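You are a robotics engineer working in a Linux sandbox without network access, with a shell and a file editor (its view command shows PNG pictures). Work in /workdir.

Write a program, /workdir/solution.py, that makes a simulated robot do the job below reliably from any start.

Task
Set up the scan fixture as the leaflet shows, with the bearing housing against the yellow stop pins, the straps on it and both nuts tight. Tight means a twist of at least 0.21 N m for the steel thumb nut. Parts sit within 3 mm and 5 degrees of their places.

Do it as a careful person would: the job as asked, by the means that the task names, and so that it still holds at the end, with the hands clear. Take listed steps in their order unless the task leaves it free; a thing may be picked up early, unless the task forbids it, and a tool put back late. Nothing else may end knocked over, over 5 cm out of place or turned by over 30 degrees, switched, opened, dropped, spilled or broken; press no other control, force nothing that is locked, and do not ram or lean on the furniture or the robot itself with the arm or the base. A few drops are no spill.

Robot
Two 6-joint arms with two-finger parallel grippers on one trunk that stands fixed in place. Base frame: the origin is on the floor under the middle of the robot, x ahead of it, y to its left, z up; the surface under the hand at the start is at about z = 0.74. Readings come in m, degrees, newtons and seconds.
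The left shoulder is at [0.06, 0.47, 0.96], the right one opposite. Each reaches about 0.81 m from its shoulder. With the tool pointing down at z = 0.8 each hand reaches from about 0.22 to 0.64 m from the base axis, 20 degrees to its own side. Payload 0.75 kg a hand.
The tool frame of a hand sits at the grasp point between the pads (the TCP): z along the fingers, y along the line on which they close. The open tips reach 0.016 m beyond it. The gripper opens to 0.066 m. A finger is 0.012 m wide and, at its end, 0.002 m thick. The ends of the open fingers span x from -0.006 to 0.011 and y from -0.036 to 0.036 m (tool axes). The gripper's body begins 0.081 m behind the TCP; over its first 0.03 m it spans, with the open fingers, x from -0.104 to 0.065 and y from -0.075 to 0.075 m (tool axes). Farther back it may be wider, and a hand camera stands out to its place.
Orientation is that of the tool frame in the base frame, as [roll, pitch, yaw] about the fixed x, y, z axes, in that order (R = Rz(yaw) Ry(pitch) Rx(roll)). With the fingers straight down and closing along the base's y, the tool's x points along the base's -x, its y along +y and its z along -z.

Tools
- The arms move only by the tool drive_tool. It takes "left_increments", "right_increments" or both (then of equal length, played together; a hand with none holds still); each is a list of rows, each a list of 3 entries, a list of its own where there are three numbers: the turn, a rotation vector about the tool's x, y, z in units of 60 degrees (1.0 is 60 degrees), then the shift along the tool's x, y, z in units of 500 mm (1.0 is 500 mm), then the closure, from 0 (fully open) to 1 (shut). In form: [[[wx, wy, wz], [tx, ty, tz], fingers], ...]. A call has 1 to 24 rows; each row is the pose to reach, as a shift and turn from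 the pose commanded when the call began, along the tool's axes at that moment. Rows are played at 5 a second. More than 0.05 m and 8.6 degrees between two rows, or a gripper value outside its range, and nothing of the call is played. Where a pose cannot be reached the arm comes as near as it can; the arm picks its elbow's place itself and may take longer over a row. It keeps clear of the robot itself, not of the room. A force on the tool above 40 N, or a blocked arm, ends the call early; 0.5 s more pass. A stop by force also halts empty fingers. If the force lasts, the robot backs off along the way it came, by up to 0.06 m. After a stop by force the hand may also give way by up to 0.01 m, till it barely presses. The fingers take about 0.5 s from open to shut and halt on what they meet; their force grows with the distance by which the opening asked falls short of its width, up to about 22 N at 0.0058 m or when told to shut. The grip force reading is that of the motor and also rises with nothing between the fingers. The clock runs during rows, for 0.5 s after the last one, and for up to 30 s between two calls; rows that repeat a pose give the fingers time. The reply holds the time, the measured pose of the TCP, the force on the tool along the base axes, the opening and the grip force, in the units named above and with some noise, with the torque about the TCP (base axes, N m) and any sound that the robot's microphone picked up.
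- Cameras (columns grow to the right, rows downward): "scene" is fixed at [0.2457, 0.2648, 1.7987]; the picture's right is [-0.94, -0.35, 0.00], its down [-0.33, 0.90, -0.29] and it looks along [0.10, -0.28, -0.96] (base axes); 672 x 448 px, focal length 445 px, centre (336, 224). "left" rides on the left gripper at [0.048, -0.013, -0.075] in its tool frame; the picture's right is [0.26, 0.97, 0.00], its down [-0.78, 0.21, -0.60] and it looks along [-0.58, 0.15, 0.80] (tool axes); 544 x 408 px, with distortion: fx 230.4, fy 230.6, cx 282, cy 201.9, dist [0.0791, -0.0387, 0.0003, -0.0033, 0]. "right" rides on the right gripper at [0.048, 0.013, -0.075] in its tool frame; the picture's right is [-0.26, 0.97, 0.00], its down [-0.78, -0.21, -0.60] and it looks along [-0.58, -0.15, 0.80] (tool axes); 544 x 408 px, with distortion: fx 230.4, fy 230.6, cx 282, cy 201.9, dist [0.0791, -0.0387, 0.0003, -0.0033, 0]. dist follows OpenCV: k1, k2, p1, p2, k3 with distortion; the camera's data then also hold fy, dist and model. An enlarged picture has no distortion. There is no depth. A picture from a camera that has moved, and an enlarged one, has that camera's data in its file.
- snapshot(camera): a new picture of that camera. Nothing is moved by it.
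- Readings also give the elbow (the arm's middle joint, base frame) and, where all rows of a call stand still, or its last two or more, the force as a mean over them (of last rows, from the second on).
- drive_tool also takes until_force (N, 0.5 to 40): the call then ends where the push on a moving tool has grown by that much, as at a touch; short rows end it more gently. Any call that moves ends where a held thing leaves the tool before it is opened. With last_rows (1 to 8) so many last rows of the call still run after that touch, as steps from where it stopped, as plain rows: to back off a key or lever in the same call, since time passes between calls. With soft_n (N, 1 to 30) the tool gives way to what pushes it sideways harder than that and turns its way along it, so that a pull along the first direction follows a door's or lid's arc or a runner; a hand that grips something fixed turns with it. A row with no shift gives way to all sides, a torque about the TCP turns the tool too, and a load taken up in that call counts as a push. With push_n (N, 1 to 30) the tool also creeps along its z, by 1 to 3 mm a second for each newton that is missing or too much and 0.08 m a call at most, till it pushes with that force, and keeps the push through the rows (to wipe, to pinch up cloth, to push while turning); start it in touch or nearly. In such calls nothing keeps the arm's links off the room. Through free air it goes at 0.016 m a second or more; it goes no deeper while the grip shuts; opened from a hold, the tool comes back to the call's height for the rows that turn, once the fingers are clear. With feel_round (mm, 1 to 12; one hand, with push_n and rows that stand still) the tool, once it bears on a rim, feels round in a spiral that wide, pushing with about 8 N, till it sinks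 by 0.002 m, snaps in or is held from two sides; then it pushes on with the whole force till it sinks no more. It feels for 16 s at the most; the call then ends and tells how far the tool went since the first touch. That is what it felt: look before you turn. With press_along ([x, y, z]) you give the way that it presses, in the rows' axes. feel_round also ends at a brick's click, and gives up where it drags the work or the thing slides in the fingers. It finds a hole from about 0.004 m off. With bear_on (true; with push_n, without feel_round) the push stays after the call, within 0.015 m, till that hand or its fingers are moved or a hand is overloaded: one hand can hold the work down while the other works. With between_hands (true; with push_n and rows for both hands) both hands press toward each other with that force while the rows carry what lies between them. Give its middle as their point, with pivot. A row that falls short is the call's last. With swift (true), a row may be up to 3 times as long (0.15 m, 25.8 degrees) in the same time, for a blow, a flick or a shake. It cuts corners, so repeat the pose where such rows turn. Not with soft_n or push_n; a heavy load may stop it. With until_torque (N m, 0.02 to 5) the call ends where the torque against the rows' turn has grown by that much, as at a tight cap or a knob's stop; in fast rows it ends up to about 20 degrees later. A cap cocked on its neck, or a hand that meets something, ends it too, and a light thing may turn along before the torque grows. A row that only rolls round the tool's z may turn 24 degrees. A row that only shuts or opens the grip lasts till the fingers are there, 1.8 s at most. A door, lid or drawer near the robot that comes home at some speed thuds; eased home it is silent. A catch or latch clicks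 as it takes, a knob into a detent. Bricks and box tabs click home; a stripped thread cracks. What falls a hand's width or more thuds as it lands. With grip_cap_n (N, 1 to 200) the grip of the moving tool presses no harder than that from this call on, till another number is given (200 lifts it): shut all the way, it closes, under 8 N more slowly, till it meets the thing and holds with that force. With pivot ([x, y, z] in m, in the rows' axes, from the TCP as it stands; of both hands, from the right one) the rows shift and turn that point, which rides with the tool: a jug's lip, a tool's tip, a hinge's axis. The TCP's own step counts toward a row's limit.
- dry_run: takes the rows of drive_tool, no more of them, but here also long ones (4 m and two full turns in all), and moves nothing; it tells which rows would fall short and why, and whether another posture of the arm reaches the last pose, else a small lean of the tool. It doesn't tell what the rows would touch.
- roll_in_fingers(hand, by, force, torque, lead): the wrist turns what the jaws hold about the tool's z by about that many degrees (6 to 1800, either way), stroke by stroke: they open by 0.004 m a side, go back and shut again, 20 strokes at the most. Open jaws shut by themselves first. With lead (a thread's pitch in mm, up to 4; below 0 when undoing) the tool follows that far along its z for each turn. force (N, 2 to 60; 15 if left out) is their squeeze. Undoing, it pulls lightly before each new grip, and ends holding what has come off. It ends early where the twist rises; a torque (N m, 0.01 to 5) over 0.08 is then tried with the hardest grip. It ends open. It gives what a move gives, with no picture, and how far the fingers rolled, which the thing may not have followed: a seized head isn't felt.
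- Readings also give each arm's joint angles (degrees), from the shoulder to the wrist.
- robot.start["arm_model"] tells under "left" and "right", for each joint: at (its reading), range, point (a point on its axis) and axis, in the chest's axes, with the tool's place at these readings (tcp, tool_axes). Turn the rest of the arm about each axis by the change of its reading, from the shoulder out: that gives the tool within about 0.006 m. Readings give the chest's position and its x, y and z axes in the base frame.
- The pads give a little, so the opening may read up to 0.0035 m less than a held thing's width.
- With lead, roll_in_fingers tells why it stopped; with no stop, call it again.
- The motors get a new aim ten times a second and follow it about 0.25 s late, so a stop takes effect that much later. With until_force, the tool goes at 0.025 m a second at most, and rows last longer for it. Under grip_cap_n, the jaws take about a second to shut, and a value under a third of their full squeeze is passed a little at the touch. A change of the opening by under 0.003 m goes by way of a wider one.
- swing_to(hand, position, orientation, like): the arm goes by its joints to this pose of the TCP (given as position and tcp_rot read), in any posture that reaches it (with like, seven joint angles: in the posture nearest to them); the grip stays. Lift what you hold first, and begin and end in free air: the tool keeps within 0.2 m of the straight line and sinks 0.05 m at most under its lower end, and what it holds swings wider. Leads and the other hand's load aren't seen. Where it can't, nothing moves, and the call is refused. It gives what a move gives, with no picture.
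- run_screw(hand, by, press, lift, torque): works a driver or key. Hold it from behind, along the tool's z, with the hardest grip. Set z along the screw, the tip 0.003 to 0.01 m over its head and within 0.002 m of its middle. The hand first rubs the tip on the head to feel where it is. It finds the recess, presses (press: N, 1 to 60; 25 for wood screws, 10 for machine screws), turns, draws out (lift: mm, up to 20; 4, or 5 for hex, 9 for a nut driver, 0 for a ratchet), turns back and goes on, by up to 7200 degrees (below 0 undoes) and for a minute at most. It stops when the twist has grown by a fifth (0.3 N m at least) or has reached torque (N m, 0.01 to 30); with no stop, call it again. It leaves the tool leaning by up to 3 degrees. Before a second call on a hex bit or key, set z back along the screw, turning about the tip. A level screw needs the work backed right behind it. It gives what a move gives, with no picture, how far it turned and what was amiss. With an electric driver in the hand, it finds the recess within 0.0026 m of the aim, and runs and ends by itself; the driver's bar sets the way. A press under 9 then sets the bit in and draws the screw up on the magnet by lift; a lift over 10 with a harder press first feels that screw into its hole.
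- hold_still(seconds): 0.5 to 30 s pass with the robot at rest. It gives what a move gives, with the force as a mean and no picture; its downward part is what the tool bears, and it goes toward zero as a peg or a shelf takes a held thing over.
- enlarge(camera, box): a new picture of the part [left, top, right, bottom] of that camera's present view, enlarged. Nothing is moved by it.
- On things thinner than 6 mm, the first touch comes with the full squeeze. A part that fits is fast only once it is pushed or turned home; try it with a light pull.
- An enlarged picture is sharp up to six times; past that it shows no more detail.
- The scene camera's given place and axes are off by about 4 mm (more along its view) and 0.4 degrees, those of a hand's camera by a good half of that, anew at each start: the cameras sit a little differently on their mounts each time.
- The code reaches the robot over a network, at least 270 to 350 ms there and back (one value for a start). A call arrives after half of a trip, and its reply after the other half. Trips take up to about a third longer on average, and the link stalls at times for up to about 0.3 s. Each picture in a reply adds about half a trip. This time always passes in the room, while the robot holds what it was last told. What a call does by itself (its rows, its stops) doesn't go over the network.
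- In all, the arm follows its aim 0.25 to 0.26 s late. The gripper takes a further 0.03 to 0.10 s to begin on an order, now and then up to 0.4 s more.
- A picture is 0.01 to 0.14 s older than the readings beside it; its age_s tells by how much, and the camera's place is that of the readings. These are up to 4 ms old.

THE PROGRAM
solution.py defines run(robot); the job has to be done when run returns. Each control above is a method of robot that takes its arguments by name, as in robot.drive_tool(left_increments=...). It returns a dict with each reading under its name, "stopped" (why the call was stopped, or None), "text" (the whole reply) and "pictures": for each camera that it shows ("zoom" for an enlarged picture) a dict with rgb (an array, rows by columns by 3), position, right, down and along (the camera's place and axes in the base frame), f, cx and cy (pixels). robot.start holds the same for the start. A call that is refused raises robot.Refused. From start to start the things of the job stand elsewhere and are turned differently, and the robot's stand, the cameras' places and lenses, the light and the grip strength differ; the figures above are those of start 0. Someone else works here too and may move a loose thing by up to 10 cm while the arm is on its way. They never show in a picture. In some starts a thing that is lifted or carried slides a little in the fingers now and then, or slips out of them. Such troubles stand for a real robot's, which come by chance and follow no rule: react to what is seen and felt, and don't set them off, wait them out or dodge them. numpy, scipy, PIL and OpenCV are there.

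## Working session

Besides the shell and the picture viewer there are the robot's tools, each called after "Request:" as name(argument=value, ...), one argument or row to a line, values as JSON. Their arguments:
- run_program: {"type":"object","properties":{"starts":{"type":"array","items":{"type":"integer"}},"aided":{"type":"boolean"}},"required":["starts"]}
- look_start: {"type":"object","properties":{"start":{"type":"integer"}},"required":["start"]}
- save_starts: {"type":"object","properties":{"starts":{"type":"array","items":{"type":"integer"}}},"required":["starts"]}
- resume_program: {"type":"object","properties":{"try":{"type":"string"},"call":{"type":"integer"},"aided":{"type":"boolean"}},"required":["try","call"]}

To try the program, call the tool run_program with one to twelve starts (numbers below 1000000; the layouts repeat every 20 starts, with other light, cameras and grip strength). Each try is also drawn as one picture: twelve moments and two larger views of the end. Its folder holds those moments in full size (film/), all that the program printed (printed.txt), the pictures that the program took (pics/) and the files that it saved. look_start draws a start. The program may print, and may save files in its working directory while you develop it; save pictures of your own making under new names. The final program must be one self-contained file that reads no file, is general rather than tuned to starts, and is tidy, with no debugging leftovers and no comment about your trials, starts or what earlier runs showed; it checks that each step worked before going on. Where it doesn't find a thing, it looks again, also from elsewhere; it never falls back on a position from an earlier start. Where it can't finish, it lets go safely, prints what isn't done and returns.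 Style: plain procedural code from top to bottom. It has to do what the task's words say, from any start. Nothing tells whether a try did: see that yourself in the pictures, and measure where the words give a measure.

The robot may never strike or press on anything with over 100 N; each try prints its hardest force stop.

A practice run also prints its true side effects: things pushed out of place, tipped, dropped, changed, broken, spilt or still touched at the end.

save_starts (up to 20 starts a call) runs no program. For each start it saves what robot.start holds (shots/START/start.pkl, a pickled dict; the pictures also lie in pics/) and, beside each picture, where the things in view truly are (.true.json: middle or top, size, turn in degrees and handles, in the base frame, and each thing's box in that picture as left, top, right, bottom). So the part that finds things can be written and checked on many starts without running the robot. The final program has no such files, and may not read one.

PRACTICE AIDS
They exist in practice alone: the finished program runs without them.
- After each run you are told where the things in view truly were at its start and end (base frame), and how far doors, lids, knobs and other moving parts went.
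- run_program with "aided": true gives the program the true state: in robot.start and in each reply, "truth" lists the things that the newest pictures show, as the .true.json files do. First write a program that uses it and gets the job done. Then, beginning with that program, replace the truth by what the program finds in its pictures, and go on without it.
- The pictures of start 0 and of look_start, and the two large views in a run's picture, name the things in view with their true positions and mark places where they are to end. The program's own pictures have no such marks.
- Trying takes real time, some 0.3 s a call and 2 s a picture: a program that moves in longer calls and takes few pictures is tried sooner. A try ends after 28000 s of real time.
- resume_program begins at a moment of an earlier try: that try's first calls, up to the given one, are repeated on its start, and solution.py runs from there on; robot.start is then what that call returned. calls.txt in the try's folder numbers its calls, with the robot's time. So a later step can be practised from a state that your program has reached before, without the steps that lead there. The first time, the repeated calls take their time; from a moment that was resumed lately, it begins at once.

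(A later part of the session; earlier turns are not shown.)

```bash
cd /workdir; cat dev/plan.py dev/main.py dev/trace.py dev/e10.py dev/off.py
```

```text
# ---------------------------------------------------------------- the leaflet's steps

STOCK = {'post': 4, 'pin': 3, 'standoff': 3, 'sleeve': 2, 'strap': 2, 'housing': 1, 'nut': 2, 'button': 3}
STUDS = [PLATE + [-0.04, 0.1, 0], PLATE + [-0.04, -0.1, 0]]
PIN_CELLS = ((2, 1), (1, 2), (2, -1))
NUT_TRAVEL = 0.0075


def hole(row, column):
    return HOLES[GRID.index((row, column))]


def seats():
    """The leaflet's steps in their order, as a kind of part and the pose in which it is to sit."""
    red = [hole(1, 0), hole(-1, -1), hole(-1, 1)]
    steps = [('standoff', upright(place)) for place in red]
    steps += [('button', upright(place + UP * SHAPES['standoff']['top'])) for place in red]
    steps += [('pin', upright(hole(*cell))) for cell in PIN_CELLS]
    steps += [('sleeve', upright(stud)) for stud in STUDS]
    steps += [('housing', upright(PLATE + [0.001, 0.001, SHAPES['standoff']['top'] + SHAPES['button']['top']]))]
    steps += [('strap', upright(stud + UP * SHAPES['sleeve']['top'], -np.sign(stud[1]) * np.pi / 2)) for stud in STUDS]
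    steps += [('nut', upright(stud + UP * (SHAPES['sleeve']['top'] + SHAPES['strap']['top'] + NUT_TRAVEL))) for stud in STUDS]
    return steps + [('post', upright(hole(*cell))) for cell in ((2, 3), (-2, 3), (2, -3), (-2, -3))]


def note_fixed_things():
    S['things'] += [dict(kind='stud', pose=upright(stud), state='fixed') for stud in STUDS]
    S['blocks'].append((PLATE - UP * 0.01, np.eye(3), np.array([0.105, 0.145, 0.01])))


def note_rack(kinds):
    places = np.array([part['pose'][0] for kind in kinds for part in loose(kind)])
    middle, size, angle = cv2.minAreaRect(places[:, :2].astype(np.float32))
    S['blocks'].append((np.r_[middle, RACK - 0.015], about_z(np.radians(angle)), np.r_[np.add(size, 0.054) / 2, 0.015]))
    S['rack_holes'] += list(places)


# ---------------------------------------------------------------- planning grips

# Where a part is gripped: the height on the part, and the place on the pads (tool x and z) that its axis crosses.
GRIPS = {'post': (0.030, 0.002, 0.008), 'pin': (0.032, 0.002, 0.005), 'standoff': (0.015, 0.002, 0.007),
         'sleeve': (0.030, 0.002, 0.005), 'strap': (0.005, 0.003, 0.012), 'housing': (0.0355, 0.002, 0.007),
         'nut': (0.012, 0.0, 0.009), 'button': (0.005, 0.003, 0.012)}
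BODY_POINTS = np.vstack([block(low, high, 12) for low, high in BODY]) / 1000
FAN = np.radians(sorted(range(-170, 181, 10), key=abs))
TABLE_SPOTS = ((0.38, 0), (0.34, -0.03), (0.39, -0.06), (0.33, -0.1), (0.31, 0.03), (0.38, 0.07))
WANTED_ROOM = 0.012
REGRIP_COST = 2.0
CLEAR_HEIGHT = 0.85


def box_gap(points, low, high):
    beyond = np.maximum(low - points, points - high)
    return np.linalg.norm(np.maximum(beyond, 0), axis=-1) + np.minimum(beyond.max(-1), 0)


def block_gaps(points):
    """Distances of points from the plate and the racks."""
    return np.array([box_gap((points - place) @ axes, -half, half) for place, axes, half in S['blocks']])


def thing_gaps(points, thing):
    form, (place, axes) = SHAPES[thing['kind']], thing['pose']
    local = (points - place) @ axes
    flat = np.stack([np.hypot(local[:, 0], local[:, 1]), local[:, 2]], 1)
    gaps = box_gap(flat, np.array([-1, 0]), np.array([form['radius'], form['top']]))
    return gaps if form['box'] is None else np.minimum(gaps, box_gap(local, *form['box']))


def room_round(points, part, floor):
    """How far points over this floor are from all things but the part, and from the sides of the plate and the racks."""
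    gaps = [thing_gaps(points, thing).min() for thing in S['things'] if thing is not part]
    return min(gaps + [block_gaps(points).min() if floor < PLATE[2] - 0.003 else np.inf])


def opening_for(kind):
    return min(2 * SHAPES[kind]['radius'] + (0.03 if kind == 'housing' else 0.016), FULL_OPENING)


@functools.cache
def gripper_points(opening):
    finger = np.vstack(finger_points(opening))
    return np.vstack([finger, finger * [1, -1, 1], BODY_POINTS])


def grip_pose(kind, pose, axes):
    """The tool pose with these axes that grips a part, with the fingertips clear of what it rests on."""
    height, x, z = GRIPS[kind] if stands(pose) else (max(GRIPS[kind][0], 0.007 * (kind == 'button')), 0.003, 0.012)
    place = pose[0] + pose[1][:, 2] * height - axes @ [x, 0, z]
    tips = place[2] + max(axes[2, 0], 0) * -0.002 + min(axes[2, 0], 0) * 0.009 + axes[2, 2] * 0.016
    return raised((place, axes), max(floor_under(kind, pose) + 0.001 + abs(axes[2, 1]) * opening_for(kind) / 2 - tips, 0))


def on_stud(place):
    return any(np.linalg.norm((place - stud)[:2]) < 0.006 for stud in STUDS)


def rise_for(kind, pose):
    """How far a part must be lifted to come off its stud or out of its hole."""
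    if not stands(pose):
        return 0.0
    return PLATE[2] + SHAPES['stud']['top'] - pose[0][2] if on_stud(pose[0]) else -SHAPES[kind]['foot']


def grip_cost(hand, part, pose, axes, bound):
    """What speaks against gripping the part in this pose with these axes; infinite if it can't be done within the bound."""
    kind, place = part['kind'], pose[0]
    lean, off = np.arccos(np.clip(-axes[2, 2], -1, 1)), wrap(heading_of(axes) - bearing(hand, place))
    cost = 1.5 * lean ** 2 + 0.1 * off ** 2 + min(lean * off, 1.3, key=abs) ** 2
    if cost > bound or lean > 1.35 or abs(axes[2, 1]) > 0.5 or abs(off) > 2.65:
        return np.inf
    tool = grip_pose(kind, pose, axes)
    if np.linalg.norm(tool[0] - axes[:, 2] * HAND - shoulder(hand)) > REACH - HAND + 0.005:
        return np.inf
    q = joints_for(hand, *tool)
    effort = max(strain(q), strain(joints_for(hand, *raised(tool, rise_for(kind, pose) + 0.01))))
    cost += 2.2 * effort ** 3
    if cost > bound or effort > 1 or q[2] > 2.6 or not 0.4 < q[4] < 2.0 or abs(q[3]) > 2.2 or abs(q[5]) > 2.8:
        return np.inf
    points = tool[0] + gripper_points(opening_for(kind)) @ axes.T
    cost += 100 * (points[:, 0] - 0.725 - 0.2 * (points[:, 2] - TABLE))[np.abs(points[:, 1]) < 0.35].max(initial=0)
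    on_table = floor_under(kind, pose) < PLATE[2] - 0.003
    room = points[-len(BODY_POINTS):, 2].min() - (TABLE + 0.004 if on_table else RACK)
    points = points[points[:, 2] < CLEAR_HEIGHT]
    for thing in S['things']:
        if thing is not part and 0.008 < np.linalg.norm((thing['pose'][0] - place)[:2]) < 0.22:
            beside = thing['kind'] == 'housing' and place[2] > thing['pose'][0][2] + 0.003
            room = thing_gaps(points + UP * WANTED_ROOM * beside, thing).min(initial=room)
    if on_table:
        room = block_gaps(points).min(initial=room)
    return cost + 3 * max(1 - room / WANTED_ROOM, 0) ** 2 if room > 0.001 else np.inf


def cheapest_grip(hand, part, pose, grip, bound=np.inf):
    """The cost and the tool axes for a grip given in the part's frame; a round part may be turned about its own axis."""
    choices, best = [pose[1]], (np.inf, None)
    if SHAPES[part['kind']]['box'] is None:
        axis = pose[1][:, 2]
        lying = abs(axis[2]) < 0.9
        across = unit(np.cross(UP, axis) if lying else np.cross(axis, about_z(bearing(hand, pose[0]))[:, 0]))
        frame = np.stack([np.cross(across, axis), across, axis], 1)
        choices = [frame @ about_z(angle) for angle in ((0, np.pi) if lying else FAN)]
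    for axes in choices:
        cost = grip_cost(hand, part, pose, axes @ grip, min(bound, best[0]))
        if cost < best[0]:
            best = cost, axes @ grip
    return best


def grips_for(hand, kind, start, final):
    """Tool axes in the part's own frame, each with what speaks against it."""
    leans = np.arange(0, 58, 3) if stands(start) else np.arange(-180, 180, 4)
    turns = [(0, 0)]
    if kind == 'housing':
        turns = [(0, bearing(hand, start[0]) - yaw_of(start) + angle) for angle in FAN[:19]]
    if kind == 'strap':
        askew = np.radians([0] + [10, -10, 20, -20] * stands(start) + [30, -30, 40, -40] * (stands(start) and not final))
        turns = [(4 * angle ** 2, flip + angle) for angle in askew for flip in (0, np.pi)]
    return [(cost, tool_axes(turn, lean)) for lean in np.radians(leans) for cost, turn in turns]


def best_leg(starts, goals, bound=np.inf):
    """The best single carry of a part from one of its starts to one of the goals, each given with its further cost.

    Returns the whole cost, the part, the hand, the tool axes for taking and for putting, and the goal."""
    best = (np.inf,)
    for (part, start), hand, final in itertools.product(starts, SIDE, (True, False)):
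        ends = [(onward, end) for onward, end in sorted(goals, key=lambda goal: goal[0]) if (onward == 0) == final
                and max(np.linalg.norm(pose[0] - shoulder(hand)) for pose in (start, end)) < REACH]
        for cost, grip in grips_for(hand, part['kind'], start, final) if ends else []:
            taking, take_axes = cheapest_grip(hand, part, start, grip, bound - cost - ends[0][0])
            for onward, end in ends:
                if cost + taking + onward >= bound:
                    break
                putting, put_axes = cheapest_grip(hand, part, end, grip, bound - cost - taking - onward)
                if cost + taking + onward + putting < bound:
                    bound = cost + taking + onward + putting
                    best = bound, part, hand, take_axes, put_axes, end
    return best


def resting_places(part, tilt=0.0):
    """Free poses in which a part can rest between two grips, upright or tilted so far about its own y."""
    kind, form = part['kind'], SHAPES[part['kind']]
    places = [np.array([x, y, TABLE]) for x, y in TABLE_SPOTS]
    if form['foot'] < 0 and not tilt:
        places = list(HOLES[(HOLES[:, 0] < 0.5) & ((HOLE_MARKS == 'plain') | (kind == 'post'))]) + S['rack_holes']
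    for place, yaw in itertools.product(places, np.radians(np.arange(0, 360, 45) if kind == 'strap' or tilt else [0])):
        pose = place, about_z(yaw) @ about_y(tilt)
        pose = raised(pose, place[2] - floor_under(kind, pose))
        room = room_round(body_of(dict(part, pose=pose)), part, place[2])
        if room > 0.008 and (tilt or np.linalg.norm(pose[0] - part['pose'][0]) > 0.01):
            yield pose


def plan_route(parts, seat):
    """The next carry on the best way of one of these parts to the seat.

    A part may rest on the way to change hands or grips; one that has fallen over may also be laid down anew."""
    starts = [(part, part['pose']) for part in parts if best_leg([(part, part['pose'])], [(1, part['pose'])])[1:]]
    part, goals = parts[0], [(0, seat)]
    best = best_leg(starts, goals)
    for tilt in (0, np.pi / 2):
        if best[0] < REGRIP_COST or (tilt and np.isfinite(best[0])) or part['kind'] == 'housing' or not starts:
            break
        goals += [(REGRIP_COST + best_leg([(part, rest)], goals, best[0] - REGRIP_COST)[0], rest)
                  for rest in resting_places(part, tilt)]
        best = best_leg(starts, goals)
    return best[1:]


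def plan_rake(part):
    """For a part too hemmed in to be gripped: a hand, its pose with the shut tips on the part, and the way to draw it."""
    body = body_of(part)
    floor, top = body[:, 2].min(), body[body[:, 2] > body[:, 2].max() - 0.0015].mean(0)
    inward = unit(np.array([0.42, 0.2 * np.sign(top[1]), top[2]]) - top)
    stroke = max(circle(16) * 0.03, key=lambda way: min(room_round(body + 0.7 * way, part, floor), 0.03) + 0.1 * way @ inward)

    def cost(choice):
        hand, (place, axes) = choice
        room = min(room_round(place + shift + gripper_points(0) @ axes.T, part, floor) for shift in (0, stroke))
        return 3 * strain(joints_for(hand, place, axes)) ** 3 + axes[2, 2] - 200 * min(room, 0.008)

    choices = [(hand, (top - axes @ [0.003, 0, 0.016], axes))
               for hand, turn, lean in itertools.product(SIDE, FAN[:13] * 1.5, np.radians(np.arange(0, 50, 8)))
               for axes in [tool_axes(bearing(hand, top) + turn, lean)]]
    return *min(choices, key=cost), stroke


def run(robot):
    begin(robot)
    steps = seats()
    try:
        prepare()
        while steps:
            part = fit(*steps[0])
            if part['kind'] == 'nut':
                tighten(part)
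            steps.pop(0)
    except (Trouble, robot.Refused) as trouble:
        print('Stopped: %s.' % trouble)
        print('Not done: %s.' % ', '.join('%s at (%.2f, %.2f)' % (kind, *seat[0][:2]) for kind, seat in steps))
    try:
        withdraw()
    except (Trouble, robot.Refused) as trouble:
        print('Not done: taking the hands clear (%s).' % trouble)

import pickle, copy, os, time
T0 = time.time()
LOG, CALLS, CKPT = [], [], []
np.set_printoptions(precision=2, suppress=True, linewidth=200)
TRACE = open('trace.txt', 'w')
def trace(*a):
    print('%6.1f' % S['reply']['t'], *a, file=TRACE, flush=True)
def trace_picture(p, reply):
    S['last_truth'] = {'truth': reply.get('truth', [])}
    LOG.append({k: v for k, v in p.items() if k not in ('image', 'hidden')})
    LOG[-1]['t'] = S['reply']['t']; LOG[-1]['truth'] = reply.get('truth'); LOG[-1]['tag'] = S.get('tag')
    if p['camera'] in SIDE: LOG[-1]['arm'] = {k: S[p['camera']].get(k) for k in ('errors', 'mount', 'seen_mount', 'grip')}; LOG[-1]['held'] = [i for i, t in enumerate(S['things']) if t is S[p['camera']]['held']]
    LOG[-1]['things'] = [dict(t) for t in S['things']]; LOG[-1]['blocks'] = list(S['blocks'])
def trace_call(h):
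    r = S['reply']; CALLS.append(dict(t=r['t'], hand=h, aim=S[h]['aim'], q=S[h]['q'], force=r[h + '_ft_force'], torque=r[h + '_wrist_torque'], load=S[h]['load'], bias=S[h]['bias'], opening=S[h]['opening']))
    for line in r['text'].split('\n'):
        if 'sound' in line.lower() or 'heard' in line.lower(): trace('SOUND', line)
class Counted:
    def __init__(self, robot): self.robot, self.n, self.start, self.Refused = robot, 0, robot.start, robot.Refused
    def __getattr__(self, name):
        def call(**k):
            self.n += 1
            return getattr(self.robot, name)(**k)
        return call
def checkpoint(label):
    state = copy.deepcopy({k: v for k, v in S.items() if k not in ('robot', 'reply')})
    CKPT.append(dict(label=label, n=S['robot'].n, t=S['reply']['t'], state=state, reply={k: v for k, v in S['reply'].items() if k not in ('pictures', 'truth')}))
    trace('== checkpoint', len(CKPT) - 1, label, 'call', S['robot'].n)
def restore(robot, run, index):
    c = pickle.load(open('/workdir/runs/%s/ckpt.pkl' % run, 'rb'))[index]
    S.clear(); S.update(c['state'], robot=robot, reply=c['reply']); robot.n = c['n']
    return c['label']
def run(robot):
    try: main(Counted(robot))
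    except Exception:
        import traceback; traceback.print_exc(file=TRACE); print('EXCEPTION')
    finally:
        trace('wall', time.time() - T0, 'cpu', time.process_time())
        for name, data in (('calls', CALLS), ('log', LOG), ('ckpt', CKPT)): pickle.dump(data, open(name + '.pkl', 'wb'))
NAMES = {'housing': 'housing', 'nut': 'nut', 'strap': 'strap', 'sleeve': 'sleeve', 'pin': 'stop pin', 'post': 'post', 'standoff': 'standoff', 'button': 'button'}
def truth_of(camera, kind, near=None):
    if 'truth' not in S['robot'].start: return ''
    r = S['robot'].snapshot(camera=camera) if near is not None else S['last_truth']
    return [(t['centre'], t['yaw'], t.get('tilt')) for t in r.get('truth', []) if NAMES[kind] in t['name'] and (near is None or np.linalg.norm(np.subtract(t['centre'], near)[:2]) < 0.012)]
START = int(os.getcwd().split('start')[-1]) if 'start' in os.getcwd() else 0
RNG = np.random.default_rng(START)
CHANCE = {'standoff': 0.2, 'button': 0.3, 'pin': 0.2, 'sleeve': 0.3, 'housing': 0.15, 'strap': 0.4, 'nut': 0.5, 'post': 0.25}
_set_down = set_down
def set_down(hand, end, like):
    part = S[hand]['held']; kind = part['kind']
    if 1000 <= START < 2000 and not part.get('fallen') and RNG.random() < CHANCE[kind] and S.setdefault('dropped', []).count(kind) < 1:
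        S['dropped'].append(kind)
        pose = tool_for(hand, raised(end, rise_for(kind, end) + 0.018), like)
        path = way(hand, (above_all(hand, tool_pose(hand)), 0.02), (above_all(hand, pose), 0.04))
        k = RNG.integers(1, max(len(path) - 1, 2))
        follow(hand, path[:k])
        S[hand].update(held=None)
        follow(hand, path[k:k + 1], 1 - opening_for(kind) / FULL_OPENING)
        raise Dropped('INJECTED ' + kind)
    return _set_down(hand, end, like)
def main(robot):
    begin(robot)
    trace('start', os.getcwd())
    prepare()
    skip = False
    for index, (kind, seat) in enumerate(seats()):
        if skip and kind != 'post': continue
        try:
            S['tag'] = kind
            checkpoint((index, kind))
            part = fit(kind, seat)
            if kind == 'nut':
                checkpoint((index, 'tighten'))
                tighten(part)
        except Trouble as t:
            trace('TROUBLE', t); print('TROUBLE', t)
            skip = kind != 'nut'
            if 'found' in str(t): break
            for h in SIDE:
                if S[h]['held']: lay_down(h)
    withdraw()
import sys, time, json, glob; sys.path.insert(0,'/workdir/dev')
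from an import *
for f in ('core','plate','shapes','find','plan','fallen'): exec(open(f'/workdir/dev/{f}.py').read())
def trace(*a): print(*a)
def use(p):
    if p['camera'] in SIDE: S[p['camera']]=dict(p['arm'],load=0,held=p['things'][p['held'][0]] if p.get('held') else None)
    S.setdefault('things',[])
    return prepared(p)
def overlay(p,parts,im=None,col=(255,0,255)):
    im=bgr(p,1.1) if im is None else im
    for t in parts:
        pts,n,_=seen_edges(p,t,t.get('floor',0),[])
        for u in project(p,pts): cv2.circle(im,tuple(int(np.clip(x,-999,9999)*16) for x in u),8,col,-1,cv2.LINE_AA,4)
    return im
def flip(im): return im[::-1,::-1].copy()
```

```bash
cd /workdir; sed -n 1,330p dev/act.py
```

```text
# ---------------------------------------------------------------- going about and looking

CALIBRATION_VIEWS = ((0.44, 0.12, 0.92, 0, 0), (0.50, 0.12, 0.89, -25, 3), (0.54, 0.03, 0.89, 0, 32),
                     (0.60, 0.12, 0.89, -10, 28), (0.42, 0.03, 0.88, 40, 10), (0.45, 0.28, 0.90, -30, 10))
SURVEY_SPOTS = {'left': ((0.40, 0.21), (0.50, 0.27), (0.62, 0.28), (0.40, 0.34), (0.46, 0.12), (0.55, 0.42), (0.32, 0.1)),
                'right': ((0.38, -0.26), (0.50, -0.26), (0.62, -0.24), (0.57, -0.40), (0.66, -0.14), (0.70, -0.34),
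                          (0.43, -0.42), (0.44, -0.14), (0.30, -0.33), (0.34, -0.05))}
SUPPLIES = {'left': ('standoff', 'button', 'housing'), 'right': ('post', 'pin', 'sleeve', 'strap', 'nut')}


def nearest_hand(place):
    return 'left' if place[1] >= 0 else 'right'


def held_pose(hand):
    place, axes = tool_pose(hand)
    return place + axes @ S[hand]['grip'][0], axes @ S[hand]['grip'][1]


def note_grip(hand, pose):
    place, axes = tool_pose(hand)
    S[hand]['grip'] = (pose[0] - place) @ axes, axes.T @ pose[1]
    S[hand]['held']['pose'] = pose


def above_all(hand, pose):
    """The pose, raised until the hand and what it holds clear everything on the table."""
    points = gripper_points(FULL_OPENING)
    if S[hand]['held']:
        points = np.vstack([points, body_of(dict(S[hand]['held'], pose=S[hand]['grip']))])
    return raised(pose, max(CLEAR_HEIGHT - pose[0][2] - (points @ pose[1].T)[:, 2].min(), 0))


def fly(hand, pose, opening=None):
    """Takes the hand up, across and down to a pose."""
    arm = S[hand]
    for _ in range(3):
        if not arm['synced']:
            move(hand, above_all(hand, tool_pose(hand)))
            synchronise(hand)
        if opening is not None and abs(arm['opening'] - opening) > 0.002 and tool_pose(hand)[0][2] < CLEAR_HEIGHT:
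            move(hand, above_all(hand, tool_pose(hand)))
        legs = (above_all(hand, tool_pose(hand)), 0.02), (above_all(hand, pose), 0.04), (pose, 0.015)
        if not follow(hand, way(hand, *legs), None if opening is None else 1 - opening / FULL_OPENING, learn=0.3):
            return
    raise Trouble('the %s arm is blocked' % hand)


def go_home(hand):
    if not S[hand]['home']:
        fly(hand, (np.array([0.3, 0.42 * SIDE[hand], 1.0]), tool_axes(0, 0)))
        S[hand]['home'] = True


def travel(hand, pose, opening=None):
    """Takes the hand to a pose over the table, with the other hand out of the way."""
    go_home(OTHER[hand])
    S[hand]['home'] = False
    fly(hand, pose, opening)


def calibrate_fingers(hand):
    fits = []
    for x, y, turn in ((0.3, 0.42, 0), (0.3, 0.42, -0.7), (0.3, 0.3, 0.5), (0.36, 0.42, 1.2)):
        fly(hand, (np.array([x, y * SIDE[hand], 1.0]), tool_axes(turn * SIDE[hand], 0)), FULL_OPENING)
        fits.append(find_fingers(photograph(hand, [130, 80, 430, 305])))
        trace('fingers', hand, round(fits[-1][0], 2), (S[hand]['mount'][0] - fits[-1][1][0]) * 1000)
        if fits[-1][0] > 0.52:
            break
    S[hand]['seen_mount'] = max(fits, key=lambda fit: fit[0])[1]
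    S[hand]['home'] = len(fits) < 3


def calibrate(hand):
    side = SIDE[hand]
    for x, y, z, turn, lean in CALIBRATION_VIEWS * 2:
        place = np.array([x, y * side, z])
        travel(hand, (place, tool_axes(bearing(hand, place) + np.radians(turn) * side, np.radians(lean))))
        learn_from_plate(photograph(hand), rough=True)
        if len(S[hand]['views']) == len(CALIBRATION_VIEWS):
            return
    if len(S[hand]['views']) < 3:
        raise Trouble('the %s camera does not find the hole plate' % hand)


def face(hand, spot, turn, least_lean, distance):
    """Turns the hand's camera to a spot, from this far off and with the hand turned so far from its bearing."""
    offset, axes = S[hand]['mount']
    ray = axes @ unit(np.array([0, -0.4, 1]))
    for share, lean in itertools.product((1, 0.6, 0.3), np.radians(np.arange(least_lean, 45, 2))):
        tool = tool_axes(bearing(hand, spot) + turn * share, lean)
        pose = above_all(hand, (spot - tool @ (offset + ray * distance), tool))
        if strain(joints_for(hand, *pose)) < 0.7:
            break
    travel(hand, pose, FULL_OPENING)


def views_of(hand, points, margin):
    """Enlarged pictures of these points from three sides."""
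    pictures = []
    for turn, lean in ((-1.0, 12), (1.0, 12), (0, -12)):
        face(hand, points.mean(0), turn * SIDE[hand], lean, 0.19)
        pictures.append(close_up(hand, points, margin))
    return pictures


def look_over(hand, spot, kinds, turn=0.0):
    """Looks down on a spot of the table and takes stock of these kinds of part round it."""
    spot = np.r_[spot[:2], RACK]
    face(hand, spot, turn, -12, 0.26)
    for box in ([0, 0, 300, 225], [244, 0, 544, 225], [130, 110, 430, 335]):
        picture = photograph(hand, box)
        for kind in kinds:
            if kind != 'housing':
                take_stock(picture, kind, spot)
    if 'housing' in kinds:
        take_stock(photograph(hand), 'housing', spot)


def survey(hand, kinds, turns=(0, 0.5, -0.5)):
    """Looks over one side of the table until all parts of these kinds are found."""
    for turn, spot in itertools.product(turns, SURVEY_SPOTS[hand]):
        if any(missing(kind) for kind in kinds):
            look_over(hand, spot, kinds, turn)


def search(kind, centre):
    """Looks for a part that may lie in any pose, in widening rings round a place."""
    spots = np.vstack([[0, 0, 0], circle(6) * 0.12, circle(12) * 0.23]) + np.r_[centre[:2], RACK]
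    best = dict(match=0.0)
    for count, spot in enumerate(np.clip(spots, [0.28, -0.55, 0], [0.72, 0.55, 1])):
        pictures = views_of(nearest_hand(spot), spot[None], 0.14 if kind == 'housing' else 0.08)
        part = find_fallen(pictures, kind, spot, 0.075)
        trace('search', kind, spot * 1000, part['pose'][0] * 1000, round(part['match'], 2))
        if part['match'] > 0.33:
            body = body_of(part)
            part = find_fallen(views_of(nearest_hand(body.mean(0)), body, 0.025), kind, body.mean(0), 0.02)
            trace('   closer', part['pose'][0] * 1000, part['pose'][1][:, 2], round(part['match'], 2), truth_of(None, kind))
            best = max(best, part, key=lambda fit: fit['match'])
        if best['match'] > max(0.58 - 0.025 * count, 0.42):
            S['things'].append(best)
            return


def find_again(kind):
    """Looks for a part of this kind that is not where it was."""
    place, S['lost'] = S['lost_at'], False
    look_over(nearest_hand(place), place, [kind])
    if missing(kind):
        search(kind, place)
    for hand in sorted(SIDE, key=lambda hand: hand != nearest_hand(place)):
        survey(hand, [kind], (0,))


def lose(part):
    S.update(lost=True, lost_at=part['pose'][0])
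    forget(part)


# ---------------------------------------------------------------- taking parts

def settle(hand, pose, across, height, tries):
    """Corrects the tool's place until it is within these distances, across and in height. Returns what is left."""
    miss = tool_pose(hand)[0] - pose[0]
    for _ in range(tries):
        trace('   miss', miss * 1000)
        if np.hypot(*miss[:2]) < across and abs(miss[2]) < height:
            break
        move(hand, pose, 0.004, learn=0.3)
        miss = tool_pose(hand)[0] - pose[0]
    return miss


def shut_on(hand, kind):
    """Shuts the jaws. Returns whether they stand as they do with such a part between them."""
    send(hand, [S[hand]['aim']], 1.0)
    trace('   shut', round(S[hand]['opening'] * 1000, 1))
    return -0.005 < S[hand]['opening'] - 2 * SHAPES[kind]['radius'] < 0.004


def release(hand, kind):
    """Lets go without a jerk and lifts the hand straight off."""
    pose = tool_pose(hand)
    S[hand].update(held=None, load=0.0)
    if kind == 'housing':
        set_opening(hand, opening_for(kind))
    else:
        follow(hand, [S[hand]['q']], 1 - opening_for(kind) / FULL_OPENING, rest=3)
    move(hand, raised(pose, 0.04), 0.008)


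def hover(hand, part, axes):
    pose = grip_pose(part['kind'], part['pose'], axes)
    travel(hand, raised(pose, max(body_of(part)[:, 2].max() + 0.028 - pose[0][2], 0.035)), opening_for(part['kind']))


def grasp(hand, part, axes):
    """Goes down on the part and grips it. Returns whether it is between the fingers."""
    kind, pose = part['kind'], grip_pose(part['kind'], part['pose'], axes)
    follow(hand, way(hand, (raised(pose, 0.02), 0.01), (pose, 0.005)), learn=0.3)
    if settle(hand, pose, 0.0018, 0.0011, 4)[2] > 0.004 or not shut_on(hand, kind):
        trace('   no grip', (tool_pose(hand)[0] - pose[0]) * 1000)
        release(hand, kind)
        return False
    S[hand].update(held=part, load=0.4 * (kind == 'housing'))
    place, axes = tool_pose(hand)
    note_grip(hand, (part['pose'][0] - axes[:, 1] * ((part['pose'][0] - place) @ axes[:, 1]), part['pose'][1]))
    return True


def take(hand, part, axes):
    """Looks at the part from close by, grips it and lifts it free. Returns whether that has worked."""
    kind, (place, turned) = part['kind'], part['pose']
    hover(hand, part, axes)
    found = confirm(close_up(hand, body_of(part), 0.012), part, 0.008)
    if not found and np.linalg.norm(place - S['doubted']) > 0.004:
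        trace('not there', kind)
        S['doubted'] = place
        lose(part)
        return False
    part.update(found or {})
    trace('take', hand, kind, 'lean %.0f' % np.degrees(np.arccos(-axes[2, 2])), 'at', place * 1000, 'moved', (part['pose'][0] - place) * 1000, round(part['match'], 2))
    if not grasp(hand, part, part['pose'][1] @ turned.T @ axes):
        if not found or part.get('fallen'):
            lose(part)
        return False
    move(hand, raised(tool_pose(hand), rise_for(kind, part['pose']) + 0.012), 0.005)
    return True


def rake(part):
    """Draws a part that cannot be gripped where it lies into the open with the shut fingertips."""
    hand, pose, stroke = plan_rake(part)
    trace('rake', hand, pose[0] * 1000, stroke * 1000)
    travel(hand, raised(pose, 0.03), 0.0)
    move(hand, raised(pose, 0.006), 0.005, learn=0.3)
    settle(hand, raised(pose, 0.006), 0.0015, 0.0015, 3)
    place, axes = raised(pose, -0.003)
    follow(hand, way(hand, ((place, axes), 0.002), ((place + stroke, axes), 0.003)))
    move(hand, raised(tool_pose(hand), 0.04), 0.008)
    lose(part)


def look_at_held(hand, floor=0.0):
    """Measures how the part sits in the fingers."""
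    part = S[hand]['held']
    part['pose'] = held_pose(hand)
    picture = close_up(hand, body_of(part), 0.012)
    place, axes = tool_pose(hand)
    pivot, level = place + axes[:, 2] * GRIPS[part['kind']][2], about_z(heading_of(axes))
    boxy = SHAPES[part['kind']]['box'] is not None
    found = dict(part, match=0.4)
    for slide, tilt, swivel in ((0.002, 0.04, 0.06), (0.004, 0.1, 0.3), (0.012, 0.12, 0.15), (0.008, 0.5, 0.3)):
        spread = [slide, 0.0015, slide, 0.01, tilt, swivel if boxy else 0.003]
        fitted = locate([picture], part, spread, floor, level, pivot)
        trace('   in hand', (fitted['pose'][0] - part['pose'][0]) @ level * 1000, np.degrees(rotvec(fitted['pose'][1] @ part['pose'][1].T) @ level), round(fitted['match'], 2))
        if fitted['match'] > found['match'] + 0.08:
            found = fitted
        if found['match'] > 0.7:
            break
    note_grip(hand, found['pose'])


# ---------------------------------------------------------------- setting parts

def tool_for(hand, pose, like):
    """The tool pose that gives the held part this pose; for a round part, the one with axes most like the given."""
    offset, axes = S[hand]['grip']
    tool = pose[1] @ axes.T
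    if SHAPES[S[hand]['held']['kind']]['box'] is None:
        tool = Rotation.align_vectors(pose[1][:, 2], like @ axes[:, 2])[0].as_matrix() @ like
    return pose[0] - tool @ offset, tool


def offsets(kind, pose, seat):
    """How far a pose is from a seat: across, in height, and in angle."""
    angle = np.arccos(np.clip(pose[1][:, 2] @ seat[1][:, 2], -1, 1))
    if SHAPES[kind]['box'] is not None:
        angle = max(angle, abs(wrap(yaw_of(pose) - yaw_of(seat), np.pi / 2 if kind == 'housing' else 2 * np.pi)))
    return np.array([np.linalg.norm((pose[0] - seat[0])[:2]), pose[0][2] - seat[0][2], angle])


def sits(part, seat):
    return part['match'] > 0.5 and (offsets(part['kind'], part['pose'], seat) < [0.003, 0.0025, np.radians(3.2)]).all()


def thread(hand, seat, like, shift):
    """Feeds the held part into its hole or over its stud. Returns whether it has gone in."""
    entry = raised(seat, rise_for(S[hand]['held']['kind'], seat))
    pose = tool_for(hand, (entry[0] + shift, entry[1]), like)
    move(hand, raised(pose, 0.004), 0.003, learn=0.3)
    settle(hand, raised(pose, 0.004), 0.0009, 0.003, 2)
    move(hand, raised(pose, -0.003), 0.0012, force=-2 * UP)
    trace('   fed', (held_pose(hand)[0] - entry[0]) * 1000, S['reply'][hand + '_ft_force'])
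    return held_pose(hand)[0][2] - entry[0][2] < -0.0025


def press_home(hand, seat, like, forces):
    """Pushes the held part down on its seat, harder if it does not get there."""
    for force in forces:
        move(hand, raised(tool_for(hand, seat, like), -0.0005), 0.004, force=-force * UP)
        trace('   pressed', (held_pose(hand)[0] - seat[0]) * 1000, S['reply'][hand + '_ft_force'])
        if held_pose(hand)[0][2] - seat[0][2] < 0.0015:
            return


def insert(hand, seat, like):
    """Puts the held part into its hole or over its stud, and sees that it is there before it is let go."""
    kind = S[hand]['held']['kind']
    rise = rise_for(kind, seat)
    shifts = [np.zeros(3)] * 3 + list(circle(6)[[0, 3, 1, 4, 2, 5]] * 0.0012) + list(circle(4) * 0.0022)
    for attempt, shift in enumerate(shifts):
        if thread(hand, seat, like, shift):
            if kind != 'nut':
                press_home(hand, seat, like, (5, 10))
            look_at_held(hand, seat[0][2])
            trace('   held off', offsets(kind, held_pose(hand), seat) * [1000, 1000, 57.3])
            if (offsets(kind, held_pose(hand), seat) < [0.004, max(rise - 0.003, 0.004), 0.2]).all():
                return level_out(hand, seat, like)
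        elif attempt % 3 != 1:
            continue
        move(hand, tool_for(hand, raised(seat, rise + 0.006), like), 0.003)
        look_at_held(hand)
    raise Stuck('the %s does not go in' % kind)


def level_out(hand, seat, like):
    """Corrects what is left of the turn and the height of a part that is on its seat and still held."""
```

```bash
cd /workdir; sed -n 331,621p dev/act.py
```

```text
    kind = S[hand]['held']['kind']
    for _ in range(3):
        _, height, angle = offsets(kind, held_pose(hand), seat)
        if kind == 'nut' or (height < 0.002 and (kind != 'strap' or angle < np.radians(2))):
            return
        move(hand, tool_for(hand, raised(seat, 0.003), like), 0.003)
        press_home(hand, seat, like, (5, 10))
        look_at_held(hand, seat[0][2])


def inspect(hand, part, pose):
    """Measures a part that was let go in this pose, from more sides if it doesn't seem to be there."""
    kind = part['kind']
    part['pose'] = pose
    rise = rise_for(kind, pose)
    swivel = 1e-6 if SHAPES[kind]['box'] is None and stands(pose) else 0.15
    spread = [0.0015, 0.0015, 0.004, 0.04, 0.04, swivel] if rise else [0.006, 0.006, 0.0005, 1e-6, 1e-6, swivel]
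    found = locate([close_up(hand, body_of(part), 0.008)], part, spread, floor_under(kind, pose))
    trace('   sits', (found['pose'][0] - pose[0]) * 1000, np.degrees(rotvec(found['pose'][1] @ pose[1].T)), round(found['match'], 2))
    if not (sits(found, pose) if rise else found['match'] > 0.6):
        pictures = views_of(hand, body_of(part), 0.015)
        spread = [0.002, 0.002, 0.004, 0.08, 0.08, 2 * swivel] if rise else [0.008, 0.008, 0.003, 0.2, 0.2, 2 * swivel]
        found = max((locate(pictures, dict(part, pose=raised(pose, height)), spread, floor_under(kind, pose), instead=part)
                     for height in np.arange(0, rise + 0.001, 0.006)), key=lambda fit: fit['match'])
        trace('   SITS AGAIN', (found['pose'][0] - pose[0]) * 1000, np.degrees(rotvec(found['pose'][1] @ pose[1].T)), round(found['match'], 2))
    part.update(found, pose=pose if rise and sits(found, pose) else found['pose'])
    if found['match'] < 0.5:
        lose(part)


def set_down(hand, end, like):
    """Carries the held part to its end, puts it there and looks at the result."""
    part = S[hand]['held']
    kind, rise = part['kind'], rise_for(part['kind'], end)
    if kind == 'housing':
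        return set_housing(hand, end)
    gripped = S[hand]['grip'][1]
    travel(hand, tool_for(hand, raised(end, rise + 0.018), like))
    learn_from_plate(photograph(hand))
    look_at_held(hand)
    if np.linalg.norm(rotvec(S[hand]['grip'][1] @ gripped.T)) > 0.2:
        like = cheapest_grip(hand, part, end, S[hand]['grip'][1].T)[1]
        if like is None:
            raise Stuck('the %s has turned in the fingers' % kind)
        travel(hand, tool_for(hand, raised(end, rise + 0.018), like))
    if rise:
        insert(hand, end, like)
    else:
        press_home(hand, end, like, (1.5, 3))
    release(hand, kind)
    inspect(hand, part, end)


def lay_down(hand):
    """Lays the held part on the freest spot of the table as it is held, and lets go of it."""
    part, (place, axes) = S[hand]['held'], tool_pose(hand)
    spots = [part['origin']] if part['kind'] == 'housing' else np.insert(TABLE_SPOTS, 2, TABLE, axis=1)
    spot = max(spots, key=lambda spot: room_round(spot[None], part, TABLE))
    axes = about_z(bearing(hand, spot) - bearing(hand, place)) @ axes
    body = body_of(dict(part, pose=S[hand]['grip'])) @ axes.T
    lowest = min(body[:, 2].min(), (gripper_points(FULL_OPENING) @ axes.T)[:, 2].min() - 0.002)
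    pose = np.r_[spot[:2] - body.mean(0)[:2], TABLE - lowest], axes
    try:
        travel(hand, raised(pose, 0.02))
        move(hand, pose, 0.003)
    except Dropped:
        pass
    part['pose'] = held_pose(hand)
    release(hand, part['kind'])
    lose(part)


# ---------------------------------------------------------------- the housing

def pin_gaps(pose):
    """How far the housing's flange in this pose is from each stop pin; below zero it leans on the pin."""
    pins = (np.array([hole(*cell) for cell in PIN_CELLS]) - pose[0]) @ pose[1]
    return np.abs(pins[:, :2]).max(1) - SHAPES['housing']['box'][1, 0] - SHAPES['pin']['radius']


def against_pins(pose, play, lean):
    return -lean < pin_gaps(pose).min() and pin_gaps(pose).max() < play


def lower_housing(hand, seat):
    """Sets the held housing down against the pins, anew until the readings show it there; dragging would tip the rests."""
    aim, level = np.zeros(3), held_pose(hand)[0][2]
    for attempt in range(16):
        pose = tool_for(hand, upright(np.r_[seat[0][:2] + aim[:2], level], yaw_of(seat) + aim[2]), None)
        legs = (raised(tool_pose(hand), 0.005), 0.002), (raised(pose, 0.005), 0.002), (raised(pose, -0.001), 0.0015)
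        follow(hand, way(hand, *legs), force=-4 * UP)
        held = held_pose(hand)
        trace('   hop', (held[0] - seat[0]) * 1000, round(np.degrees(yaw_of(held) - yaw_of(seat)), 2), pin_gaps(held) * 1000, S['reply'][hand + '_ft_force'])
        if held[0][2] > level + 0.004:
            aim[:2] -= 0.002
        elif against_pins(held, -0.0001 + 0.00005 * attempt, 0.0012 + 0.00005 * attempt):
            break
        else:
            aim -= 0.5 * np.r_[(held[0] - seat[0])[:2], wrap(yaw_of(held) - yaw_of(seat))]
        aim = np.clip(aim, [-0.006, -0.006, -0.04], [0.003, 0.003, 0.04])
    return held


def measure_housing(hand, part):
    """Fits the housing to pictures from above, each placed by the plate's marks round it."""
    pictures = []
    for turn in (-0.5, 0.5):
        face(hand, part['pose'][0] + [0.02, 0.02, 0], turn, -12, 0.22)
        pictures.append(photograph(hand))
        learn_from_plate(pictures[-1])
    part.update(locate(pictures, part, [0.004, 0.004, 0.0003, 1e-6, 1e-6, 0.05], part['pose'][0][2]))
    trace('   housing', part['pose'][0] * 1000, round(np.degrees(yaw_of(part['pose'])), 2), pin_gaps(part['pose']) * 1000, round(part['match'], 2), truth_of(hand, 'housing'))


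def set_housing(hand, seat):
    """Puts the held housing on the buttons and against the pins, and sets it again until the pictures show it there."""
    part = S[hand]['held']
    short = seat[0] - [0.006, 0.006, 0], seat[1]
    travel(hand, tool_for(hand, raised(short, 0.04), None))
    look_at_held(hand)
    move(hand, tool_for(hand, raised(short, 0.025), None), 0.005, learn=0.3)
    move(hand, tool_for(hand, short, None), 0.003, force=-2 * UP)
    trace('   down', (held_pose(hand)[0] - short[0]) * 1000)
    axes, error = tool_pose(hand)[1], np.zeros(6)
    for attempt in range(9):
        believed = lower_housing(hand, seat)
        release(hand, 'housing')
        part['pose'] = upright(np.r_[believed[0][:2], seat[0][2]], yaw_of(believed))
        measure_housing(hand, part)
        if part['match'] < 0.5:
            return lose(part)
        if against_pins(part['pose'], 0.0007 + 0.0001 * attempt, 0.002 + 0.0001 * attempt):
            return part.update(state='set')
        error += 0.4 * pose_gap(part['pose'], believed) * [1, 1, 0, 0, 0, 1]
        hover(hand, part, axes)
        if not grasp(hand, part, axes):
            return
        look_at_held(hand)
        note_grip(hand, shifted(upright(held_pose(hand)[0], yaw_of(held_pose(hand))), error))
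    raise Trouble('the housing does not come to lie against the pins')


# ---------------------------------------------------------------- the nuts

NUT_GRIP = 0.0235
NUT_OPENING = 0.042
STROKE = 2.6
EDGE_GRIP = 0.0045
TIGHT = 0.40


def roll_to(hand, angle, rest=0, **options):
    """Turns the wrist alone until its joint's aim is this angle."""
    return send(hand, [np.r_[S[hand]['aim'][:5], angle]] * (1 + rest), **options)


def twist(hand):
    """The torque with which the hand turns clockwise."""
    return S['reply'][hand + '_wrist_torque'][2]


def nut_pose(hand, seat, angle, aside=0.0):
    """The tool pose on the nut with the wrist's joint at this angle; the hand leans a little if the reach needs it."""
    for lean in np.radians(np.arange(6)):
        axes = tool_axes(bearing(hand, seat[0]), lean) @ about_z(-SIDE[hand] * angle)
        pose = seat[0] + UP * (NUT_GRIP - 0.012) - axes @ [-aside, 0, 0.012], axes
        if strain(joints_for(hand, *pose)) < 0.65:
            break
    return pose


def grip_nut(hand, seat, angle, aside=0.0):
    """Turns the open hand over the nut and grips it, with its axis on the stud or so far aside along the pads."""
    pose = nut_pose(hand, seat, angle, aside)
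    move(hand, raised(tool_pose(hand), max(pose[0][2] + 0.022 - tool_pose(hand)[0][2], 0)), 0.01)
    synchronise(hand)
    roll_to(hand, joints_for(hand, *pose)[5])
    follow(hand, way(hand, (raised(pose, 0.02), 0.005), (pose, 0.005)), learn=0.3)
    settle(hand, pose, 0.0012, 0.0015, 5)
    return shut_on(hand, 'nut')


def run_down(hand, seat):
    """Turns the nut stroke by stroke until it resists. Returns whether it was between the fingers."""
    clockwise = -SIDE[hand]
    for _ in range(14):
        if not grip_nut(hand, seat, -clockwise * STROKE):
            return False
        resists = roll_to(hand, clockwise * STROKE, until_torque=0.12) or twist(hand) > 0.22
        trace('   stroke', round(np.degrees(S[hand]['q'][5])), twist(hand), S[hand]['opening'], (tool_pose(hand)[0] - seat[0]) * 1000)
        set_opening(hand, NUT_OPENING)
        if resists:
            break
    return True


def pinch_up(hand, seat):
    """Twists the nut with the pads' edges in its knurl, which holds more than their faces. Returns the most torque."""
    twists = [0.0]
    if grip_nut(hand, seat, 0, EDGE_GRIP):
        while len(twists) < 8 and twists[-1] < TIGHT + 0.05 and S[hand]['opening'] > 0.0245:
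            roll_to(hand, S[hand]['aim'][5] - SIDE[hand] * np.radians(4), 1)
            twists.append(twist(hand))
    trace('   bite', np.array(twists), (seat[0] - tool_pose(hand)[0]) @ tool_pose(hand)[1] * 1000, S['reply'][hand + '_ft_force'], truth_of(hand, 'nut', seat[0]))
    set_opening(hand, NUT_OPENING)
    return max(twists)


def tighten(nut):
    """Screws a nut that sits on its stud down, until it has twice borne the torque of a tight nut."""
    hand, seat = nearest_hand(nut['pose'][0]), raised(nut['pose'], -NUT_TRAVEL)
    travel(hand, raised(nut_pose(hand, seat, 0), 0.03), NUT_OPENING)
    torques = [0.0]
    while len(torques) < 12 and sum(torque >= TIGHT for torque in torques) < 2:
        if max(torques[-2:]) < 0.2 and not run_down(hand, seat) and len(torques) > 3:
            break
        torques.append(pinch_up(hand, seat))
    release(hand, 'nut')
    inspect(hand, nut, seat)
    if max(torques) < TIGHT - 0.07 or nut['pose'][0][2] > seat[0][2] + 0.004:
        raise Trouble('the nut does not screw down tight')
    strap = next(thing for thing in S['things'] if thing['kind'] == 'strap' and nearest_hand(thing['pose'][0]) == hand)
    seat = strap['pose']
    inspect(hand, strap, seat)
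    trace('   strap', np.degrees(offsets('strap', strap['pose'], seat)[2]), truth_of(hand, 'strap', seat[0] + seat[1][:, 0] * 0.019))
    if offsets('strap', strap['pose'], seat)[2] > np.radians(5.5):
        raise Trouble('the strap has turned under its nut')


# ---------------------------------------------------------------- the job

def carry(part, hand, take_axes, put_axes, end):
    """Takes a part to its end. If it slips out or cannot be seated, it is left to be looked for."""
    part.setdefault('origin', part['pose'][0])
    try:
        if take(hand, part, take_axes):
            set_down(hand, end, put_axes)
    except Dropped as drop:
        trace('DROPPED', drop, held_pose(hand)[0] * 1000)
        part['pose'] = held_pose(hand)
        release(hand, part['kind'])
        if part['kind'] != 'housing' and np.linalg.norm((part['pose'][0] - end[0])[:2]) < 0.01:
            inspect(hand, part, end)
        else:
            lose(part)
        checkpoint((part['kind'], 'dropped'))
    except Stuck as stuck:
        trace('STUCK', stuck)
        lay_down(hand)


def fit(kind, seat):
    """Brings a part of this kind to its seat, and returns it."""
    for _ in range(20):
        if S['lost'] or not loose(kind):
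            find_again(kind)
        parts = [part for part in loose(kind) if part.get('fallen')] or loose(kind)
        if not parts:
            raise Trouble('a %s cannot be found' % kind)
        if kind == 'housing':
            yaw = yaw_of(parts[0]['pose'])
            seat = upright(seat[0], yaw - wrap(yaw, np.pi / 2))
        route = plan_route(parts, seat)
        if not route:
            rake(parts[0])
            continue
        part = route[0]
        carry(*route)
        if part['state'] == 'set' or (part['pose'] is seat and sits(part, seat)):
            part['state'] = 'set'
            return part
    raise Trouble('the %s could not be set' % kind)


def prepare():
    """Calibrates both arms and notes where the parts are."""
    note_fixed_things()
    for hand in SIDE:
        calibrate_fingers(hand)
    for hand in SIDE:
        calibrate(hand)
        survey(hand, SUPPLIES[hand])
        note_rack(SUPPLIES[hand][:2])


def withdraw():
    """Lays down what the hands still hold and takes them clear of the work."""
    for hand in sorted(SIDE, key=lambda hand: S[hand]['home']):
        if S[hand]['held']:
            lay_down(hand)
        go_home(hand)
```

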